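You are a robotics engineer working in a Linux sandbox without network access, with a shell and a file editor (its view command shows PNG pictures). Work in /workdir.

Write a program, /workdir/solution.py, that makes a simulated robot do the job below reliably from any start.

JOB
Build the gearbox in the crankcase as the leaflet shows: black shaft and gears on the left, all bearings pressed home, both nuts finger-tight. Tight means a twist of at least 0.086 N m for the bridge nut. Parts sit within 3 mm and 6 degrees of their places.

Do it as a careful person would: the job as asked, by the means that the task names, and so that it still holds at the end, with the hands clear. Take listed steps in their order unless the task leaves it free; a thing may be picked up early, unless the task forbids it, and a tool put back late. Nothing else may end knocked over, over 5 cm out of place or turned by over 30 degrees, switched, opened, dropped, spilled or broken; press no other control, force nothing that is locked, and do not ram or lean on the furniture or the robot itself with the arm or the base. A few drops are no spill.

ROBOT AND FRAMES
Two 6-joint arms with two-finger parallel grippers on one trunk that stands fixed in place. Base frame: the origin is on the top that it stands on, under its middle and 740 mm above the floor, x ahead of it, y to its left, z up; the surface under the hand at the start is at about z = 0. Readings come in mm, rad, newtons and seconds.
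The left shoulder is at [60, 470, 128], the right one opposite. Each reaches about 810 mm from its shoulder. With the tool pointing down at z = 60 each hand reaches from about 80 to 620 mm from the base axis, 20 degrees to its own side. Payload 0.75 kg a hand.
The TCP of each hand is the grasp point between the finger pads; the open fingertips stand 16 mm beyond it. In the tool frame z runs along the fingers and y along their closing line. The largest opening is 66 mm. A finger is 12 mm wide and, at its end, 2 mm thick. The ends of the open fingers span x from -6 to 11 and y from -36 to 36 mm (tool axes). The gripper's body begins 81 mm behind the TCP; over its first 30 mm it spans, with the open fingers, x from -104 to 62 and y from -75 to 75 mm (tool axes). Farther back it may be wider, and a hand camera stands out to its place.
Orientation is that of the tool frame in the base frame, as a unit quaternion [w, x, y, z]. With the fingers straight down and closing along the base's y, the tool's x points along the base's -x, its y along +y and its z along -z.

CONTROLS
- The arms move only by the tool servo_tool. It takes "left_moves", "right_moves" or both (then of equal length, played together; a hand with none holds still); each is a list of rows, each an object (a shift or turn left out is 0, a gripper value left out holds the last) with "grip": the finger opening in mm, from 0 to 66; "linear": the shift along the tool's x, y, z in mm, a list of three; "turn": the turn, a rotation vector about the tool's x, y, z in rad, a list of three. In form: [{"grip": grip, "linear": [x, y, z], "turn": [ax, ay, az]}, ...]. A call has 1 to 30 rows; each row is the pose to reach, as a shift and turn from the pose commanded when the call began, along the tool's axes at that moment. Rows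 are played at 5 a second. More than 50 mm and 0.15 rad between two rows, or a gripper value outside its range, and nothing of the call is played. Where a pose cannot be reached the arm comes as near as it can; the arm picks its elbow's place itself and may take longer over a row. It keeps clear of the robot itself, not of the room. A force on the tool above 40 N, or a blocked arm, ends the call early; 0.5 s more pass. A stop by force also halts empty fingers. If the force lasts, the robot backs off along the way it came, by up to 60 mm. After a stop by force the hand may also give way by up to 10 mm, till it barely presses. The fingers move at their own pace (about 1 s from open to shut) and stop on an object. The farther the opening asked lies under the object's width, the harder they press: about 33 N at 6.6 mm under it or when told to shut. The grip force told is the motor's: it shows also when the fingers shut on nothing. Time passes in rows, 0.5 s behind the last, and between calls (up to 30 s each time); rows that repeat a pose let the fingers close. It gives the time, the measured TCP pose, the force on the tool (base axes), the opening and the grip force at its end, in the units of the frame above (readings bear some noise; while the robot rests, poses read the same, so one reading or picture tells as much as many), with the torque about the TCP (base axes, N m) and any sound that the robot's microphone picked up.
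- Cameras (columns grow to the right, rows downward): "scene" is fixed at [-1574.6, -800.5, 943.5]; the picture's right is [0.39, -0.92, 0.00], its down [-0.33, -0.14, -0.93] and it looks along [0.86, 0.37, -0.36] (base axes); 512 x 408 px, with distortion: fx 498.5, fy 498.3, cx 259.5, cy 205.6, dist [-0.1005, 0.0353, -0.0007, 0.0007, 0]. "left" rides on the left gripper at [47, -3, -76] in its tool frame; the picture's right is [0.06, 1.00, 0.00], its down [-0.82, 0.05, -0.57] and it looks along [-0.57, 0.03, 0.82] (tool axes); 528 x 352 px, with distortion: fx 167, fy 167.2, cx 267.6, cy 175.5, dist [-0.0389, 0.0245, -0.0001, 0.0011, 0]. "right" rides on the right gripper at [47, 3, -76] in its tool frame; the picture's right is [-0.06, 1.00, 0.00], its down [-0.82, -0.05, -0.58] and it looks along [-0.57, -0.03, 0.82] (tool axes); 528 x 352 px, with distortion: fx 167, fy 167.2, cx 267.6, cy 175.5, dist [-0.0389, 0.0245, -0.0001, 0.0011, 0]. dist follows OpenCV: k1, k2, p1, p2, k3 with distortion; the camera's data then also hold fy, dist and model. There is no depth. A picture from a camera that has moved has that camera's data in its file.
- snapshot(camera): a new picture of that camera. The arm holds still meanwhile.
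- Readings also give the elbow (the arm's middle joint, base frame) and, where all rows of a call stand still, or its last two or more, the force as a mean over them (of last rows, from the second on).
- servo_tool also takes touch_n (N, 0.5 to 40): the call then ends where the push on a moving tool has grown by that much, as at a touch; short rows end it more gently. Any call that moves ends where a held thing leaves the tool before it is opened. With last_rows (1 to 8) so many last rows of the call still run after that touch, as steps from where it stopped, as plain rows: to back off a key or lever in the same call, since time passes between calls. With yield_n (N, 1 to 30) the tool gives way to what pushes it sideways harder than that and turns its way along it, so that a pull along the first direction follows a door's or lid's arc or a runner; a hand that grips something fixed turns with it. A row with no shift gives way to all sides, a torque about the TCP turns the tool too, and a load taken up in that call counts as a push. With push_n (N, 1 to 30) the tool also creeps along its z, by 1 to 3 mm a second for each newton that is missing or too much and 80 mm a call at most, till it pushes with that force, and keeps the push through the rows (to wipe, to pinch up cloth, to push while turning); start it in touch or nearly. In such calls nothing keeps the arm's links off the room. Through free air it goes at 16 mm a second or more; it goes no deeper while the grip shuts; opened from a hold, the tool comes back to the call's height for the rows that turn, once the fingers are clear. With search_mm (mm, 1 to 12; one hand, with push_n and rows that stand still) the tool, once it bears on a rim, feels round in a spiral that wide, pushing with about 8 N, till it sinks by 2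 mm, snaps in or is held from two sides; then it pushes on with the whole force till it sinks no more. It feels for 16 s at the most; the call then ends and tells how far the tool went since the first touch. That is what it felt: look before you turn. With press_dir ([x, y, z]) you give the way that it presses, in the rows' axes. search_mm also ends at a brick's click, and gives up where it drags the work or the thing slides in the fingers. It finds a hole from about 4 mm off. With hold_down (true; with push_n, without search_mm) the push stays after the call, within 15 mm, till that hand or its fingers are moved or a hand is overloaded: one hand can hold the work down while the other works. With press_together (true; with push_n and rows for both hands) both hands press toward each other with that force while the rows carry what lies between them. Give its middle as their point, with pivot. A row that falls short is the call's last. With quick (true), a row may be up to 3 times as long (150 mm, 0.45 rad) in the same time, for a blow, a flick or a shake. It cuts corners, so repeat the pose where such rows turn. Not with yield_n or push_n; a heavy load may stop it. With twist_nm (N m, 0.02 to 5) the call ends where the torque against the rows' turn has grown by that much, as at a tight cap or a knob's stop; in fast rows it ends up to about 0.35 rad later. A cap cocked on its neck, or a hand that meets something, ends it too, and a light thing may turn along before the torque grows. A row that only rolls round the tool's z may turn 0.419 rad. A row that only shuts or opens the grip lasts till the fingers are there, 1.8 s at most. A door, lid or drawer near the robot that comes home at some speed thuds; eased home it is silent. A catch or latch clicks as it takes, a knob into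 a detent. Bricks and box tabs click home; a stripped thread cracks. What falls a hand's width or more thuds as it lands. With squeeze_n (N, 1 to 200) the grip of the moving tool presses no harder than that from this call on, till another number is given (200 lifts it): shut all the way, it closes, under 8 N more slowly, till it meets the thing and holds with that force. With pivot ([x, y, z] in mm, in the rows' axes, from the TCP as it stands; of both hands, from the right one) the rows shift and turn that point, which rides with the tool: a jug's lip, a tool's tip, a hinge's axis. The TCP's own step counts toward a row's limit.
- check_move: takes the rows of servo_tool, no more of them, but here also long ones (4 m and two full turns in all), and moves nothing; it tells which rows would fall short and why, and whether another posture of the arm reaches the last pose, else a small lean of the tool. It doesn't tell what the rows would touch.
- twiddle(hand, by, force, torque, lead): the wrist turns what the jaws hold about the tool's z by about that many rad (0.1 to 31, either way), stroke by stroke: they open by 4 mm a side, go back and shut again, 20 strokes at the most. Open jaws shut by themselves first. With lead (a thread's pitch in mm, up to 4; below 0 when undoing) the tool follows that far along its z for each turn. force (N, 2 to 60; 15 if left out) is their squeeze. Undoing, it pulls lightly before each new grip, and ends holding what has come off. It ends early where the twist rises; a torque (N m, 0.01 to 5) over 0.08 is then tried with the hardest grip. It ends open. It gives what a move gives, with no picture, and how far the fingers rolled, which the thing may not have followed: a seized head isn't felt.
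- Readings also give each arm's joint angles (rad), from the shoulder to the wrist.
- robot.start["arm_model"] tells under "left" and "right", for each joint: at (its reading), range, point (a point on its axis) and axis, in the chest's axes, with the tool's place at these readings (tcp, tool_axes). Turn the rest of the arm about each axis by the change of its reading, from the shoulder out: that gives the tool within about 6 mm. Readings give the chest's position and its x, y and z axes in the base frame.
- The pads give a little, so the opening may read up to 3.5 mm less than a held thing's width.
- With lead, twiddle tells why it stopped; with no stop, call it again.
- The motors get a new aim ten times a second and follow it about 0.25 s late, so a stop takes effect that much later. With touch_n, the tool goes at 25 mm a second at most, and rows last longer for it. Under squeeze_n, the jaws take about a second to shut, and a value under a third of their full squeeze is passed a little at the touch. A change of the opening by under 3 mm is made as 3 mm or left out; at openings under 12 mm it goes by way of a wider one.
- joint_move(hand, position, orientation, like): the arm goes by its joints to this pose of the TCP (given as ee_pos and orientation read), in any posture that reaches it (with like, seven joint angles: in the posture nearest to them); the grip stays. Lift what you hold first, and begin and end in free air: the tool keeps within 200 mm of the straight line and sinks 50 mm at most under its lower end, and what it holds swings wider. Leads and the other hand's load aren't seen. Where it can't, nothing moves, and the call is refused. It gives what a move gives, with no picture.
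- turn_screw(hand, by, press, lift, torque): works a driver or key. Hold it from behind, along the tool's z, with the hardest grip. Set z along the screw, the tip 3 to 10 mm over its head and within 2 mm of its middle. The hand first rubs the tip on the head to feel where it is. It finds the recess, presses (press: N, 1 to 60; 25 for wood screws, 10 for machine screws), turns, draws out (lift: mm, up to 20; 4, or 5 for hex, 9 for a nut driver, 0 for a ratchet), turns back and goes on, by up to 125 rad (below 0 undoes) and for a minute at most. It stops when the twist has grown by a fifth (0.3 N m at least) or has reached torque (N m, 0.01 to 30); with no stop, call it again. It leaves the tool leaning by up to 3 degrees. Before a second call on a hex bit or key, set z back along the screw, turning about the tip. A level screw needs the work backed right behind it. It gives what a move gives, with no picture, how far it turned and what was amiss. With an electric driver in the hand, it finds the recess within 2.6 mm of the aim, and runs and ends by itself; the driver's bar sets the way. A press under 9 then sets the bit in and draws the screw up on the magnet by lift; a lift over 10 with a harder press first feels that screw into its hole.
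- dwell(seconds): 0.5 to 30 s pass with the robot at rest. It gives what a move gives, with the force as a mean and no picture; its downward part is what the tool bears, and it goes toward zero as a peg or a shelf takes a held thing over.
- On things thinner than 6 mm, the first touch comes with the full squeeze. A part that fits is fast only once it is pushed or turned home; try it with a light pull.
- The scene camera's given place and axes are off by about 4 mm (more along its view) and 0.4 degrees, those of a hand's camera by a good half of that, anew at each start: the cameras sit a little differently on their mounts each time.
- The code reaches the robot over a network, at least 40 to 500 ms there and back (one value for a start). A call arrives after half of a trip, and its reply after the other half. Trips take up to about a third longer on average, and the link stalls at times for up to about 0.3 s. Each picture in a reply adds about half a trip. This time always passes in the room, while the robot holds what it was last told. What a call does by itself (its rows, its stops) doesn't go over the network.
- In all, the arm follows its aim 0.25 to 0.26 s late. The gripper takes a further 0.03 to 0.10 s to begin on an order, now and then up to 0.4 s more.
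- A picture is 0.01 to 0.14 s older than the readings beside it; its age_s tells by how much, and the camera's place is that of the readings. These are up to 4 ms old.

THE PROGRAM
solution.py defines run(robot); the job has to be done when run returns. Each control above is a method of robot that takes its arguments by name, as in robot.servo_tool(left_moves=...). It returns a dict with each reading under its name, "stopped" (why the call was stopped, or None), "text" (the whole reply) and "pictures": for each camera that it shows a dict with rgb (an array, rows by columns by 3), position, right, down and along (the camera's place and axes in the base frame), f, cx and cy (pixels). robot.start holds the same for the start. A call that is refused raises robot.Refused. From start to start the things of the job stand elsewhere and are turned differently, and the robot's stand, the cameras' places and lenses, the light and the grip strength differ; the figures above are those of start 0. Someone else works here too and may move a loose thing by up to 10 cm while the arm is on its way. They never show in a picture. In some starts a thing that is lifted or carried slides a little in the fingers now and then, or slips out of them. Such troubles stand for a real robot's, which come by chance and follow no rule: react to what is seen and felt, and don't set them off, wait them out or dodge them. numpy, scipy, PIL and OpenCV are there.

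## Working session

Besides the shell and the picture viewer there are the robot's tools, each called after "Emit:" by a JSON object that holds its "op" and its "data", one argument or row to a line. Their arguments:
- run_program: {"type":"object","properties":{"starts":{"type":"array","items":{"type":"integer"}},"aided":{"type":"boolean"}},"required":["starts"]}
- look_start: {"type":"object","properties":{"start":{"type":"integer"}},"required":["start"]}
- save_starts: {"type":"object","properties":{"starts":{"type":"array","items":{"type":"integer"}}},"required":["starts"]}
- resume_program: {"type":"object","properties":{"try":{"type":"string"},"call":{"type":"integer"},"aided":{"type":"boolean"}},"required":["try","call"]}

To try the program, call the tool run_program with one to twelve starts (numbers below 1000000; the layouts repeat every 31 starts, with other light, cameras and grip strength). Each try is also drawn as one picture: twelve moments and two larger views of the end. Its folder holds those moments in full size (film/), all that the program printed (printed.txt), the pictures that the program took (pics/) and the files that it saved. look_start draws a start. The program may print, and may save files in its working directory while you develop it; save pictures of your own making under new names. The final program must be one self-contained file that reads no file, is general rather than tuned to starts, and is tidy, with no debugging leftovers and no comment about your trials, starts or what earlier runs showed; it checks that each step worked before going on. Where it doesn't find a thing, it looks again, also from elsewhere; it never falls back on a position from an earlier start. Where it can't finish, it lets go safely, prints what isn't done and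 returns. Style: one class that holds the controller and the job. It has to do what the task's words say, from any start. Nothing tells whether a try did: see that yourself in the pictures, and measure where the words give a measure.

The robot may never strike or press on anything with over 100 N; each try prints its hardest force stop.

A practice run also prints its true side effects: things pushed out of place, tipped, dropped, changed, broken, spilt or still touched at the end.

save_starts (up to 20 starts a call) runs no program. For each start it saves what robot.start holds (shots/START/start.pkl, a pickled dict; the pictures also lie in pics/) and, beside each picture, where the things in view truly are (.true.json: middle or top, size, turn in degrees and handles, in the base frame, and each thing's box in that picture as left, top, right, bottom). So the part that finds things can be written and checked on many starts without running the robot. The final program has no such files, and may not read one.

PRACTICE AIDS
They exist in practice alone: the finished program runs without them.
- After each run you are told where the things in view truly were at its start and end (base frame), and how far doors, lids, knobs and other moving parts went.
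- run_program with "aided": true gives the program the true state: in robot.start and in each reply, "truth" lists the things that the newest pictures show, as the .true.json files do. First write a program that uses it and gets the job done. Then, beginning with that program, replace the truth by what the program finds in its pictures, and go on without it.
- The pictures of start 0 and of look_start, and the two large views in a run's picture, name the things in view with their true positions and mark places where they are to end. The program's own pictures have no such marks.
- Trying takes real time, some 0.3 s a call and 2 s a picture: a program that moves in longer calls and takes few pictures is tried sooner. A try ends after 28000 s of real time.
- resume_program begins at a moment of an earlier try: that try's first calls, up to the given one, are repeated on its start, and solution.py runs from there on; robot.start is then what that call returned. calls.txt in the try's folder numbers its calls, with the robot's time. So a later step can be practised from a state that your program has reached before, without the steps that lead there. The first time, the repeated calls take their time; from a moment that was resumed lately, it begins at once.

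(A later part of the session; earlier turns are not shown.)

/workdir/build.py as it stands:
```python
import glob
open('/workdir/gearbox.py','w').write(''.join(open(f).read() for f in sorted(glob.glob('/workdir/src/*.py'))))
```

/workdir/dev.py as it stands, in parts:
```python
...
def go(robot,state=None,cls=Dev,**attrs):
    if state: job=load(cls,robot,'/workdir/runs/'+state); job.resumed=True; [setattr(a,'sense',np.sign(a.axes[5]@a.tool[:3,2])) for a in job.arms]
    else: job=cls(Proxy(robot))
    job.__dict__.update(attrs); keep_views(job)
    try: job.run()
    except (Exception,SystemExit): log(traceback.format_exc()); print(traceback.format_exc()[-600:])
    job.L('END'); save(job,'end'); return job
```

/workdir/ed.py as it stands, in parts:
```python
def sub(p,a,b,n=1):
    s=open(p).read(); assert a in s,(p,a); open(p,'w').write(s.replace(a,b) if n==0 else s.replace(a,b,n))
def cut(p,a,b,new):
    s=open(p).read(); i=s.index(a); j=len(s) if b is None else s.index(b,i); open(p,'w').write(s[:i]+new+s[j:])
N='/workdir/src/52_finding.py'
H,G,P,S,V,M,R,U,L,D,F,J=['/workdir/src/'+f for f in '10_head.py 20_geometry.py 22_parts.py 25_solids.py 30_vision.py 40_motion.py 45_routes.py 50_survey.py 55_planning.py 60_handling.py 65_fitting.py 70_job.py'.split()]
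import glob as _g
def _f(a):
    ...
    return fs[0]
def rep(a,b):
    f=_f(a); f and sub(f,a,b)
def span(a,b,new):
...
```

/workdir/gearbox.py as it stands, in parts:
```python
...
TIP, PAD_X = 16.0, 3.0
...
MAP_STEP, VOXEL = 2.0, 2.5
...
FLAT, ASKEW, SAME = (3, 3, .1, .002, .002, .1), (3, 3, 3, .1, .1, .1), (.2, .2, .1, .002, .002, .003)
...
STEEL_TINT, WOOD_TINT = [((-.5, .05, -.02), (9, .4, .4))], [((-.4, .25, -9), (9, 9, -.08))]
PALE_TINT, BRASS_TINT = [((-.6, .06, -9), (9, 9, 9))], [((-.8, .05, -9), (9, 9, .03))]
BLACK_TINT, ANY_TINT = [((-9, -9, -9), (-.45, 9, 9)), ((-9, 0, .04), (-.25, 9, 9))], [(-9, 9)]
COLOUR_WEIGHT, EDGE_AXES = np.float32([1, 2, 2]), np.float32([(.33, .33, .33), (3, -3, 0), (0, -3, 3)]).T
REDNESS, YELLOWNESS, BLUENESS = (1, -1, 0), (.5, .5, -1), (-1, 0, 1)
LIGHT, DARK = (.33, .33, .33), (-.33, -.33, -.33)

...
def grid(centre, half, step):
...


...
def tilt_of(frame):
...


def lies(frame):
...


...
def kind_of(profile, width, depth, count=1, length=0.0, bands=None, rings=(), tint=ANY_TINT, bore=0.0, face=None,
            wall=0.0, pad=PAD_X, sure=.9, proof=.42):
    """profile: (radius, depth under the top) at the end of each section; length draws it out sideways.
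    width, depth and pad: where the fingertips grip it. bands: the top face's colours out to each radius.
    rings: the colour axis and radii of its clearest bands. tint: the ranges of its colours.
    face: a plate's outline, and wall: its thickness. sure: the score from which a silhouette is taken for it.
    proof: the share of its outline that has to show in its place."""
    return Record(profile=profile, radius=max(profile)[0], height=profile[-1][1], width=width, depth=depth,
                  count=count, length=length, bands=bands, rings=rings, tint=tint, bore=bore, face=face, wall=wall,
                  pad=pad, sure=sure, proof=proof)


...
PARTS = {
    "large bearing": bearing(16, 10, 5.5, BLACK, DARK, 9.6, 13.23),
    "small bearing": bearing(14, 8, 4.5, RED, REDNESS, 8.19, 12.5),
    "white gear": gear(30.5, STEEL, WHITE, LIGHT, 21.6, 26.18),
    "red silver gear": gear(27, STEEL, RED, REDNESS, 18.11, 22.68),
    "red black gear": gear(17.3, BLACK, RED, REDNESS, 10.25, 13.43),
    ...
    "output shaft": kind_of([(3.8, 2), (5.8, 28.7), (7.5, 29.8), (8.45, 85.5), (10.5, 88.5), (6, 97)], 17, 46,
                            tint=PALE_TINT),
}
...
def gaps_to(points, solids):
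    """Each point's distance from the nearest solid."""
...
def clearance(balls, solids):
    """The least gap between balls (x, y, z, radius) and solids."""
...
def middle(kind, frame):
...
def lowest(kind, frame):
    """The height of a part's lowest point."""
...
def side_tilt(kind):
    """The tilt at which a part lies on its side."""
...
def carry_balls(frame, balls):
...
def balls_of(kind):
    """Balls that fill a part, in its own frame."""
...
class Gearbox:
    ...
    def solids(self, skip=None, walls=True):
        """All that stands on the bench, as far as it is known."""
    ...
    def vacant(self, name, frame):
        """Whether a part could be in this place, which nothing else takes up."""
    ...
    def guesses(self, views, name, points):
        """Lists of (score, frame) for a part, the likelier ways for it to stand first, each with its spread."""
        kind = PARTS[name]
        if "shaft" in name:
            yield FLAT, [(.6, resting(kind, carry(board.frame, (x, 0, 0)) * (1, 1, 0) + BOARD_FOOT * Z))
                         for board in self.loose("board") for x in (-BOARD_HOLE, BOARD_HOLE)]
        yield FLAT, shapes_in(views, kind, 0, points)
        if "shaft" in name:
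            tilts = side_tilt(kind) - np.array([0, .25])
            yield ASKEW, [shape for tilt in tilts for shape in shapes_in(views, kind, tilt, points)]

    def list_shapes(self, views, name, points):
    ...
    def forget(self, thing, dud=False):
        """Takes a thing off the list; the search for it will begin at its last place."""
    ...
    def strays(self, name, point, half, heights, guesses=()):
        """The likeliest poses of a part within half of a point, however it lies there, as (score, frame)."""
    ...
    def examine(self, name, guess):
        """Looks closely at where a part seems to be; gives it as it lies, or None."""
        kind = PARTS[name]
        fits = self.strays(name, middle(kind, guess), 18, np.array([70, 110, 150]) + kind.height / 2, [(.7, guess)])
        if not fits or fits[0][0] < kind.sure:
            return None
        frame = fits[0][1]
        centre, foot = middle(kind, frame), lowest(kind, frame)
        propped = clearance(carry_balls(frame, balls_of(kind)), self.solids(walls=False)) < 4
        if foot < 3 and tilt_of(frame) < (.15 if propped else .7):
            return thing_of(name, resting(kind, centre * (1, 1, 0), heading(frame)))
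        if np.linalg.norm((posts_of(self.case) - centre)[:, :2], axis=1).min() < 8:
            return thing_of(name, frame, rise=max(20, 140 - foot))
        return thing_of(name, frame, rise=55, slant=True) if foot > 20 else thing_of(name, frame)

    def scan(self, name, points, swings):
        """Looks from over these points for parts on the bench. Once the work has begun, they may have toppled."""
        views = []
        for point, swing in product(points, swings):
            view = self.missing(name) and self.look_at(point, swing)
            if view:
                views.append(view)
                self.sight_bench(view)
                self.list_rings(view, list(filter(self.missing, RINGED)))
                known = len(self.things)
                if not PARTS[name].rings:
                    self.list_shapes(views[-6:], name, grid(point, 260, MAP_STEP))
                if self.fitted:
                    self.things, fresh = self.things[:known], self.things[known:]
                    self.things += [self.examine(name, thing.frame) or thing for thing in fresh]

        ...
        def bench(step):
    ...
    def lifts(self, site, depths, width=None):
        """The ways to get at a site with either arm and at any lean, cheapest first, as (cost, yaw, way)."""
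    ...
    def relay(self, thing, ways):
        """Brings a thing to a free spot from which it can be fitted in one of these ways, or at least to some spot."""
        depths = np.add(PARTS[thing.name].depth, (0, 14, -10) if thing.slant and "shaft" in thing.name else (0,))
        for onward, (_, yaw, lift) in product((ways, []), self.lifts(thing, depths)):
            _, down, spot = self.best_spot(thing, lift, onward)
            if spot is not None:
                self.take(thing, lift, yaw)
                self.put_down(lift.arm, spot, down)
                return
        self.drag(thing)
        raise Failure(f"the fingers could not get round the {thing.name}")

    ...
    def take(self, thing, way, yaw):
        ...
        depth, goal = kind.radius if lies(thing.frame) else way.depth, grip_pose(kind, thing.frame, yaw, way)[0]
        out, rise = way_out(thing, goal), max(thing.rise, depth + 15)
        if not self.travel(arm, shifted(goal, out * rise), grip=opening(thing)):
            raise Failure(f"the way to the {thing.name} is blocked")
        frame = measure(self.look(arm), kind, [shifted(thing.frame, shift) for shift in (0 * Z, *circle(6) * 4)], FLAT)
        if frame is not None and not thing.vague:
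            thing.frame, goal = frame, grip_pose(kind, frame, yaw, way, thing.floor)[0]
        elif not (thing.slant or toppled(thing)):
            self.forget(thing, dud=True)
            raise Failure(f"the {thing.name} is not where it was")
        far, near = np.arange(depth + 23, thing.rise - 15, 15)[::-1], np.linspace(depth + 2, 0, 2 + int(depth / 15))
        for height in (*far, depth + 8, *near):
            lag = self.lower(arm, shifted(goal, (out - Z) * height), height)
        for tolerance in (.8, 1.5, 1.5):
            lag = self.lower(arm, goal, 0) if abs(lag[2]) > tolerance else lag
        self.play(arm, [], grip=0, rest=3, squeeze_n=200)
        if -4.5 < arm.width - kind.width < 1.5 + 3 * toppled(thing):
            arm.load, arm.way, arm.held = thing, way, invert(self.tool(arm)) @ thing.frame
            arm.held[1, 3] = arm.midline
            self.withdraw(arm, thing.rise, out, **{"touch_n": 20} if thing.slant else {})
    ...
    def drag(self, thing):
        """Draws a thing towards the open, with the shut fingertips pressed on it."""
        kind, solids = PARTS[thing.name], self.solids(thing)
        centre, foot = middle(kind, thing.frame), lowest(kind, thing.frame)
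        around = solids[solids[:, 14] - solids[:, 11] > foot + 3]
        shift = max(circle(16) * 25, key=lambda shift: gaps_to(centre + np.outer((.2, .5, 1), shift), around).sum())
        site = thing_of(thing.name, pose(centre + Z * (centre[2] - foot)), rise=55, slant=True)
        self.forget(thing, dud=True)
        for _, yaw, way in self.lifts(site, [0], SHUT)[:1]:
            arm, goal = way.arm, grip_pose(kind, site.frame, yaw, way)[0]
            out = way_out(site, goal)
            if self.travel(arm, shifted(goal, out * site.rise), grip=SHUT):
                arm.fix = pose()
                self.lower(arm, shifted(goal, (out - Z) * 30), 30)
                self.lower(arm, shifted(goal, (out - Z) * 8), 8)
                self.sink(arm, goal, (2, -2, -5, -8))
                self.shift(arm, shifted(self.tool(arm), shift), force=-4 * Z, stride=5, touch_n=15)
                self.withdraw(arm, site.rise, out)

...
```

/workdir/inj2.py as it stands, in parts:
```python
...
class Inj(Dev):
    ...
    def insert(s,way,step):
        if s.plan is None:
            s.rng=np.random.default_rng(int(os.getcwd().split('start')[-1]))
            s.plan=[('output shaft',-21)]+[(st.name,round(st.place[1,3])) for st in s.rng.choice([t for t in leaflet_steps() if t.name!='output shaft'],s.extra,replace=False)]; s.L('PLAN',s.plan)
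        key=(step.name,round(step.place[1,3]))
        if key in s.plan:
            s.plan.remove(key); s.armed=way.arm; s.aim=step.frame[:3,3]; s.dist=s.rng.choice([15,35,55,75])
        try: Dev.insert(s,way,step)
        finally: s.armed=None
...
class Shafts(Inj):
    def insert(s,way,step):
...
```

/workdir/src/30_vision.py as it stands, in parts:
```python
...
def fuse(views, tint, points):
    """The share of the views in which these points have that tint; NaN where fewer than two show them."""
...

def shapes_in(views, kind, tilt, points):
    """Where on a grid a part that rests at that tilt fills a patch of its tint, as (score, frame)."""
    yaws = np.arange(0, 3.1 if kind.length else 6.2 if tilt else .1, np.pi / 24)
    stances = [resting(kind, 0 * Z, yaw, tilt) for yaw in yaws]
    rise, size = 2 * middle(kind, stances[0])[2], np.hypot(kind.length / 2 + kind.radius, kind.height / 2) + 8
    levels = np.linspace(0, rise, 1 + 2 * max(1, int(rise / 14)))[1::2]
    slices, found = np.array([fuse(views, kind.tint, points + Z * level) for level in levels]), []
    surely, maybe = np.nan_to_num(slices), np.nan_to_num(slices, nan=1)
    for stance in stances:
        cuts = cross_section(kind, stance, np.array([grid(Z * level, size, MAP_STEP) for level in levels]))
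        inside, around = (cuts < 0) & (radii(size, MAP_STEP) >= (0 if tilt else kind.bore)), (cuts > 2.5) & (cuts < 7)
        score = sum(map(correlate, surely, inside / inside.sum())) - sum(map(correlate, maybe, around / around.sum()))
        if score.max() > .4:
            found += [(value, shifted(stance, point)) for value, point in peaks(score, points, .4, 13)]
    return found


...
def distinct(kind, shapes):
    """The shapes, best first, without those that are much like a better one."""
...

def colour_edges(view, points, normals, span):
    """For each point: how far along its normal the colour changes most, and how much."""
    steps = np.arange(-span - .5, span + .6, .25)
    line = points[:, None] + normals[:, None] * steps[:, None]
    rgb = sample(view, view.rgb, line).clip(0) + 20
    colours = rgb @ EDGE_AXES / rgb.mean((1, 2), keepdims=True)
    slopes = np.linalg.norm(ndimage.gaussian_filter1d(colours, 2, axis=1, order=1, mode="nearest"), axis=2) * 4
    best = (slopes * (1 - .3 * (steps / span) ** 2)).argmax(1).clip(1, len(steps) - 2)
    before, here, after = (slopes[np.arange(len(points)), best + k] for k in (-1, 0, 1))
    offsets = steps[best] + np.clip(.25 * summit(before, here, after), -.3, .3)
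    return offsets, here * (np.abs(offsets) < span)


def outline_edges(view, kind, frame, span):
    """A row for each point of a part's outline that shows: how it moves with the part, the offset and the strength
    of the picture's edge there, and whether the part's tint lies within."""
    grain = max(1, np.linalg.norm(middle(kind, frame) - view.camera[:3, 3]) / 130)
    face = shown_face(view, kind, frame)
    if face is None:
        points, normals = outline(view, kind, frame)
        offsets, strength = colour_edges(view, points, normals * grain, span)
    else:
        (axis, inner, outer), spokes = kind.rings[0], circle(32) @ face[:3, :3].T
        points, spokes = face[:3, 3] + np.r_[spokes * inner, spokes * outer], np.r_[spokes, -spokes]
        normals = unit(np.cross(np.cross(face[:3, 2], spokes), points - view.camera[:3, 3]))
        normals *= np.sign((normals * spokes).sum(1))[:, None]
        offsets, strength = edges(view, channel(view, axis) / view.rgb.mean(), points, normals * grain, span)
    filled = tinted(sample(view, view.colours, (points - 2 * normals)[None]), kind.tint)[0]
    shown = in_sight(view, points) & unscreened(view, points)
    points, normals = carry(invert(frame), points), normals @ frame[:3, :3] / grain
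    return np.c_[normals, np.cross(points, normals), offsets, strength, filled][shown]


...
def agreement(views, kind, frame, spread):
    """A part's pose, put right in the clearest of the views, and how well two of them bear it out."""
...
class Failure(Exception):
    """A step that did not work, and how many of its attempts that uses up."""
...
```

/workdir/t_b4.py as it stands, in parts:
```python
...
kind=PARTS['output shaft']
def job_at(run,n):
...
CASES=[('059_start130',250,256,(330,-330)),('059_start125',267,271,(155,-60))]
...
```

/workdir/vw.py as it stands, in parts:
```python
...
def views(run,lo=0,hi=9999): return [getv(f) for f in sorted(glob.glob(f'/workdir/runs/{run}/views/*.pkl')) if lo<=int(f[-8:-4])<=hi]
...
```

```bash
cd /workdir; cp -r src src_v9; cat > e2.py <<'E'
from ed import *
rep('''COLOUR_WEIGHT, EDGE_AXES = np.float32([1, 2, 2]), np.float32([(.33, .33, .33), (3, -3, 0), (0, -3, 3)]).T
''','''COLOUR_WEIGHT, EDGE_AXES = np.float32([1, 2, 2]), np.float32([(.33, .33, .33), (3, -3, 0), (0, -3, 3)]).T
HUE_AXES = EDGE_AXES * np.float32([.1, 1.5, 1.5])
''')
rep('''wall=0.0, pad=PAD_X, sure=.9, proof=.42):''','''wall=0.0, pad=PAD_X, sure=.9, proof=.42, glossy=False):''')
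rep('''    proof: the share of its outline that has to show in its place."""''','''    proof: the share of its outline that has to show in its place. glossy: only its hue outlines it on the bench."""''')
rep('''pad=pad, sure=sure, proof=proof)''','''pad=pad, sure=sure, proof=proof, glossy=glossy)''')
rep('''                            tint=PALE_TINT),''','''                            tint=PALE_TINT, glossy=True),''')
rep('''def colour_edges(view, points, normals, span):''','''def colour_edges(view, points, normals, span, axes):''')
rep('''colours = rgb @ EDGE_AXES / rgb''','''colours = rgb @ axes / rgb''')
rep('''        offsets, strength = colour_edges(view, points, normals * grain, span)
''','''        axes = HUE_AXES if kind.glossy and lowest(kind, frame) < 15 and lies(frame) else EDGE_AXES
        offsets, strength = colour_edges(view, points, normals * grain, span, axes)
''')
rep('''def shapes_in(views, kind, tilt, points):
    """Where on a grid a part that rests at that tilt fills a patch of its tint, as (score, frame)."""''','''def shapes_in(views, kind, tilt, points, solids=()):
    """Where on a grid a part that rests at that tilt fills a patch of its tint beside the solids, as (score, frame)."""''')
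rep('''    surely, maybe = np.nan_to_num(slices), np.nan_to_num(slices, nan=1)
''','''    for body in solids:
        slices[:, gaps_to(points + 5 * Z, [body]) < 3] = 0
    surely, maybe = np.nan_to_num(slices), np.nan_to_num(slices, nan=1)
''')
rep('''            tilts = side_tilt(kind) - np.array([0, .25])
            yield ASKEW, [shape for tilt in tilts for shape in shapes_in(views, kind, tilt, points)]
''','''            tilts, solids = side_tilt(kind) - np.array([0, .25]), self.solids() if kind.glossy else ()
            yield ASKEW, [shape for tilt in tilts for shape in shapes_in(views, kind, tilt, points, solids)]
''')
rep('''                    self.things += [self.examine(name, thing.frame) or thing for thing in fresh]''','''                    self.things += [not lies(thing.frame) and self.examine(name, thing.frame) or thing
                                    for thing in fresh]''')
E
python3 e2.py; python3 build.py; cat > t.py <<'E'
from t_b4 import *
import time
for run,lo,hi,P in CASES:
    vs=views(run,lo,hi)[:3]; job=job_at(run,lo); print(run)
    t=time.time(); shapes=list(job.guesses(vs,'output shaft',grid((*P,0),260,MAP_STEP)))[-1][1]; print(time.time()-t)
    for sc,f in islice((sh for sh in distinct(kind,shapes) if job.vacant('output shaft',sh[1])),6):
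        g,sh=agreement(vs,kind,f,ASKEW)
        print('   %.2f %s tilt %3.0f yaw %4.0f gap %5.1f'%(sc,middle(kind,f),np.degrees(tilt_of(f)),np.degrees(np.arctan2(f[1,2],f[0,2])),clearance(carry_balls(f,balls_of(kind)),job.solids(walls=False))),' | %.2f %s total %.2f'%(sh,middle(kind,g).round(0),sh+sc/2))
E
python3 t.py
```

```text
059_start130
2.502979040145874
   0.88 [ 329.84 -329.63    9.2 ] tilt  92 yaw -128 gap  37.8  | 0.62 [ 330. -330.    9.] total 1.06
   0.82 [ 330.47 -328.74    9.2 ] tilt  92 yaw   53 gap  37.8  | 0.48 [ 331. -330.    6.] total 0.89
   0.50 [ 480.24 -187.28   18.8 ] tilt  78 yaw   90 gap  66.3  | 0.43 [ 486. -185.   12.] total 0.68
   0.47 [ 482.03 -189.21    9.2 ] tilt  92 yaw  -98 gap  67.9  | 0.38 [ 487. -190.    8.] total 0.61
   0.46 [ 359.62 -281.57   18.8 ] tilt  78 yaw   60 gap   9.9  | 0.17 [ 359. -282.   16.] total 0.40
059_start125
2.2725226879119873
   0.98 [156.32 -57.9    9.2 ] tilt  92 yaw  -75 gap  27.6  | 0.73 [156. -58.   9.] total 1.22
   0.88 [155.38 -54.84   9.2 ] tilt  92 yaw  105 gap  27.4  | 0.52 [156. -57.   9.] total 0.96
   0.58 [312.24  73.55   9.2 ] tilt  92 yaw  180 gap   3.2  | 0.86 [306.  73.   6.] total 1.15
   0.58 [333.61  72.74   9.2 ] tilt  92 yaw   -8 gap   1.5  | 0.21 [333.  71.   6.] total 0.50
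   0.55 [400.4  108.33   9.2 ] tilt  92 yaw   82 gap   0.6  | 0.59 [412. 115.  10.] total 0.86
   0.53 [357.44  72.59   9.2 ] tilt  92 yaw  180 gap   2.7  | 0.44 [357.  72.  10.] total 0.70
059_start126
2.586510419845581
   0.90 [119.39  88.     9.2 ] tilt  92 yaw  127 gap  47.4  | 0.57 [118.  90.   9.] total 1.02
   0.83 [119.36  87.54   9.2 ] tilt  92 yaw  -53 gap  47.5  | 0.45 [120.  89.   9.] total 0.87
   0.52 [325.02  24.34  18.8 ] tilt  78 yaw -173 gap  -3.8  | 0.45 [329.  25.  14.] total 0.71
   0.49 [264.72  19.18   9.2 ] tilt  92 yaw  180 gap   0.7  | 0.45 [265.  20.  10.] total 0.69
   0.48 [-35.64 -74.76   9.2 ] tilt  92 yaw   90 gap  -8.3  | 0.08 [-35. -75.   7.] total 0.32
   0.47 [278.62  19.3    9.2 ] tilt  92 yaw    0 gap  -4.3  | 0.38 [280.  23.  11.] total 0.62
059_start128
2.6526358127593994
   0.88 [299.86 325.04   9.2 ] tilt  92 yaw  172 gap  42.5  | 0.64 [300. 326.  10.] total 1.09
   0.83 [301.27 325.24   9.2 ] tilt  92 yaw   -8 gap  47.0  | 0.48 [301. 325.   8.] total 0.90
   0.45 [355.39 319.53  18.8 ] tilt  78 yaw   -8 gap   8.3  | 0.18 [356. 321.  18.] total 0.41
   0.44 [348.39  80.61  18.8 ] tilt  78 yaw -105 gap  -6.6  | 0.30 [328.  78.  40.] total 0.52
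   0.42 [376.28 111.98   9.2 ] tilt  92 yaw  158 gap  -7.8  | 0.50 [377. 114.   6.] total 0.71
   0.40 [380.18 109.48   9.2 ] tilt  92 yaw  -23 gap  -6.2  | 0.28 [378. 107.   8.] total 0.48
059_start131
2.519714593887329
   0.91 [124.71 122.78   9.2 ] tilt  92 yaw  127 gap  57.1  | 0.61 [124. 124.  10.] total 1.07
   0.83 [125.08 121.12   9.2 ] tilt  92 yaw  -53 gap  57.2  | 0.49 [125. 123.   9.] total 0.91
   0.50 [290.49  20.68   9.2 ] tilt  92 yaw    0 gap   1.6  | 0.30 [285.  35.  18.] total 0.55
   0.49 [289.71  20.73   9.2 ] tilt  92 yaw  180 gap   1.0  | 0.34 [291.  25.   1.] total 0.59
   0.48 [339.02  23.07   9.2 ] tilt  92 yaw  180 gap   0.6  | 0.38 [339.  29.  10.] total 0.62
   0.48 [236.17  17.45  18.8 ] tilt  78 yaw -173 gap  -0.2  | 0.46 [242.  10.   9.] total 0.70
```

```bash
cd /workdir; cat > t.py <<'E'
from t_b4 import *
import time
for run,lo,hi,P in CASES:
  vs=views(run,lo,hi)[:3]; job=job_at(run,lo); print(run)
  for tint,mask in((STEEL_TINT,0),(STEEL_TINT,1)):
    kind.tint=tint; shapes=[sh for t in side_tilt(kind)-np.array([0,.25]) for sh in shapes_in(vs,kind,t,grid((*P,0),260,MAP_STEP),job.solids() if mask else ())]; kind.tint=PALE_TINT; out=' mask %d'%mask
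    for sc,f in islice((sh for sh in distinct(kind,shapes) if job.vacant('output shaft',sh[1])),5):
        g,sh=agreement(vs,kind,f,ASKEW)
        out+=' | %.2f %s %.2f'%(sc,middle(kind,g).round(0),sh+sc/2)
    print(out)
E
python3 t.py
```

```text
059_start130
 mask 0 | 0.90 [ 330. -330.    8.] 1.07 | 0.83 [ 332. -331.   10.] 0.95 | 0.45 [ 359. -276.   16.] 0.45 | 0.43 [ 188. -297.   17.] 0.31 | 0.42 [ 163. -312.   20.] 0.34
 mask 1 | 0.90 [ 330. -330.    8.] 1.07 | 0.83 [ 332. -331.   10.] 0.95 | 0.48 [ 487. -190.    8.] 0.63 | 0.48 [ 484. -185.   16.] 0.58 | 0.45 [ 359. -283.   17.] 0.40
059_start125
 mask 0 | 0.99 [156. -58.   8.] 1.23 | 0.89 [157. -57.   7.] 0.88 | 0.41 [139.  -4.  16.] 0.36
 mask 1 | 0.99 [156. -58.   8.] 1.23 | 0.89 [157. -57.   7.] 0.88 | 0.59 [310.  76.   2.] 1.12 | 0.58 [336.  68.   7.] 0.29 | 0.54 [358.  72.  10.] 0.71
059_start126
 mask 0 | 0.92 [118.  90.   9.] 1.02 | 0.85 [119.  89.   9.] 0.88 | 0.46 [-27. -77.  20.] 0.31 | 0.44 [153.  45.  18.] 0.52 | 0.41 [ 90. 130.  19.] 0.47
 mask 1 | 0.92 [118.  90.   9.] 1.02 | 0.85 [119.  89.   9.] 0.88 | 0.45 [324.  28.  18.] 0.63 | 0.45 [262.  21.  11.] 0.58 | 0.44 [153.  45.  18.] 0.52
059_start128
 mask 0 | 0.89 [300. 326.  10.] 1.08 | 0.83 [301. 325.   8.] 0.87 | 0.54 [522. 351.  13.] 0.63 | 0.53 [520. 352.  13.] 0.56 | 0.41 [356. 323.  18.] 0.45
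 mask 1 | 0.89 [300. 326.  10.] 1.08 | 0.83 [301. 325.   8.] 0.87 | 0.43 [334.  80.  11.] 0.45 | 0.41 [377. 114.   6.] 0.71 | 0.41 [356. 323.  17.] 0.45
059_start131
 mask 0 | 0.92 [124. 124.  10.] 1.05 | 0.83 [125. 123.   9.] 0.91 | 0.46 [ 35. -40.  11.] 0.78 | 0.43 [159.  79.  18.] 0.49 | 0.41 [ 90. 163.  19.] 0.45
 mask 1 | 0.92 [124. 124.  10.] 1.05 | 0.83 [125. 123.   9.] 0.91 | 0.49 [340.  29.  11.] 0.57 | 0.47 [286.  44.  32.] 0.72 | 0.45 [291.  27.   7.] 0.44
```

```bash
cd /workdir; cat > e2.py <<'E'
from ed import *
rep('''def shapes_in(views, kind, tilt, points, solids=()):
    """Where on a grid a part that rests at that tilt fills a patch of its tint beside the solids, as (score, frame)."""''','''def shapes_in(views, kind, tilt, points):
    """Where on a grid a part that rests at that tilt fills a patch of its tint, as (score, frame)."""''')
rep('''    for body in solids:
        slices[:, gaps_to(points + 5 * Z, [body]) < 3] = 0
''','')
rep('''    slices, found = np.array([fuse(views, kind.tint, points + Z * level) for level in levels]), []
''','''    tint = STEEL_TINT if kind.glossy and tilt else kind.tint
    slices, found = np.array([fuse(views, tint, points + Z * level) for level in levels]), []
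''')
rep('''            tilts, solids = side_tilt(kind) - np.array([0, .25]), self.solids() if kind.glossy else ()
            yield ASKEW, [shape for tilt in tilts for shape in shapes_in(views, kind, tilt, points, solids)]
''','''            tilts = side_tilt(kind) - np.array([0, .25])
            yield ASKEW, [shape for tilt in tilts for shape in shapes_in(views, kind, tilt, points)]
''')
E
python3 e2.py; python3 build.py; python3 lint.py; grep -n "drag" runs/05*/log.txt | cut -c1-200 | head; grep -c "could not get round" runs/0[45]*/log.txt | grep -v ":0"
```

```text
unknown methods set() unused set()
long lines 0 lines 2126
runs/059_start125/log.txt:92:280 t=705   drag output shaft [410.  115.3  12.4] tilt 93 yaw -95
runs/059_start128/log.txt:112:269 t=678   drag large bearing [313.3 230.9  35.7] tilt 1 yaw 174
runs/059_start131/log.txt:72:190 t=551   drag output shaft [541.3  64.5  12.1] tilt 93 yaw -91
runs/051_start36/log.txt:1
runs/051_start39/log.txt:1
runs/051_start44/log.txt:2
runs/051_start49/log.txt:1
runs/057_start67/log.txt:1
runs/059_start125/log.txt:1
runs/059_start128/log.txt:1
runs/059_start131/log.txt:1
```

```bash
cd /workdir; cat > e2.py <<'E'
from ed import *
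rep('''        self.drag(thing)
        raise Failure(f"the fingers could not get round''','''        self.forget(thing, dud=True)
        if thing.slant or self.examine(thing.name, thing.frame):
            self.drag(thing)
        raise Failure(f"the fingers could not get round''')
rep('''        kind, solids = PARTS[thing.name], self.solids(thing)
        centre, foot''','''        kind, solids = PARTS[thing.name], self.solids()
        centre, foot''')
rep('''rise=55, slant=True)
        self.forget(thing, dud=True)
        for _, yaw, way in self.lifts(site''','''rise=55, slant=True)
        for _, yaw, way in self.lifts(site''')
E
python3 e2.py; python3 build.py; sed -n 60,75p runs/059_start131/log.txt | cut -c1-200; cat > t.py <<'E'
from t_b4 import *
name='output shaft'
for run,lo,hi,P,half in [('059_start126',261,272,(119.6,89.3,6.8),18),('059_start131',303,313,(127.8,125,11.4),18),('059_start130',298,308,(332.6,-331.5,11.9),18)]:
    vs=views(run,lo,hi); job=job_at(run,lo); job.look_round=lambda p,h:vs; job.duds=[]
    print(run,len(vs),[(round(s,2),middle(kind,f).round(0),round(np.degrees(np.arctan2(f[1,2],f[0,2])))) for s,f in job.strays(name,np.array(P),half,0)[:3]])
for run,lo,hi,P in [('059_start131',165,190,(290,100))]:
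    vs=views(run,lo,hi); job=job_at(run,lo); print([v.n for v in vs]); job.duds=[]
    for k in range(1,4):
      for sp,shapes in list(job.guesses(vs[:k],name,grid((*P,0),280,MAP_STEP)))[1:]:
        for sc,f in islice((sh for sh in distinct(kind,shapes) if job.vacant(name,sh[1])),4):
            g,sh=agreement(vs[:k],kind,f,sp); print(k,'%.2f %s %.2f'%(sc,middle(kind,g).round(0),sh+sc/2))
E
python3 t.py
```

```text
168 t=478   inspect None
170 t=484   look_at [282.9 126.  128.5] left
171 t=484   inspect None
173 t=492   look_at [282.9 126.  128.5] left
174 t=492   inspect None
177 t=503   look_at [282.9 126.  128.5] left
178 t=503   inspect None
178 t=503   scan output shaft 1
181 t=513   look_at [285.6 126.    0. ] left
183 t=520   look_at [285.6 126.    0. ] left
186 t=533   look_at [285.6 126.    0. ] left
190 t=551   strays 186 output shaft [541.3  64.5  12.1] 18 cpu 8 0.73  [546.6  64.5   7.9] tilt 91 yaw -94 ; 0.64  [542.8  57.4  30.9] tilt 56 yaw 99 ; 0.59  [540.5  50.3  44.1] tilt 148 yaw -75 TRUE 
190 t=551   drag output shaft [541.3  64.5  12.1] tilt 93 yaw -91
197 t=584   sink to -7.9 of -8.0 [-0.4 -0.1  2.4] [-0.2 -0.5]
199 t=591 FAILURE the fingers could not get round the output shaft [([300.0, 114.0, 39.0], 92, -45.0)]
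199 t=591 BEGIN fit output shaft -21
059_start126 5 [(np.float64(0.91), array([118.,  91.,  10.]), 128), (np.float64(0.68), array([117.,  94.,  13.]), -53), (np.float64(0.6), array([109., 100.,  43.]), -79)]
059_start131 5 [(np.float64(0.84), array([124., 124.,  10.]), 130), (np.float64(0.7), array([125., 124.,  10.]), -52), (np.float64(0.55), array([140., 108.,  41.]), 141)]
059_start130 5 [(np.float64(0.95), array([ 330., -331.,   10.]), -124), (np.float64(0.75), array([ 331., -330.,    9.]), 57), (np.float64(0.45), array([ 335., -331.,   44.]), 60)]
[165, 167, 168, 170, 171, 173, 174, 177, 178, 181, 183, 186, 188, 190]
2 0.43 [ 291. -122.   16.] 0.48
2 0.41 [544.  33.   9.] 0.69
3 0.52 [562.  16.  12.] 0.76
3 0.48 [579.   7.   1.] 0.73
3 0.45 [564.  61.  15.] 0.73
3 0.44 [ 225. -125.   15.] 0.53
```

```bash
cd /workdir; sed -i 's/s.dist=s.rng.choice(\[15,35,55,75\])/s.dist=s.rng.choice([25,70,120,150,190])/' inj2.py; cat > solution.py <<'E'
import sys; sys.path.insert(0,'/workdir')
from inj2 import *
def run(robot): go(robot,cls=Shafts,cap=1700,stop_after='main shaft')
E
python3 -c "import inj2" && python3 lint.py; ps aux | grep -c "python3"
```

```text
unknown methods set() unused set()
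long lines 0 lines 2127
2
```

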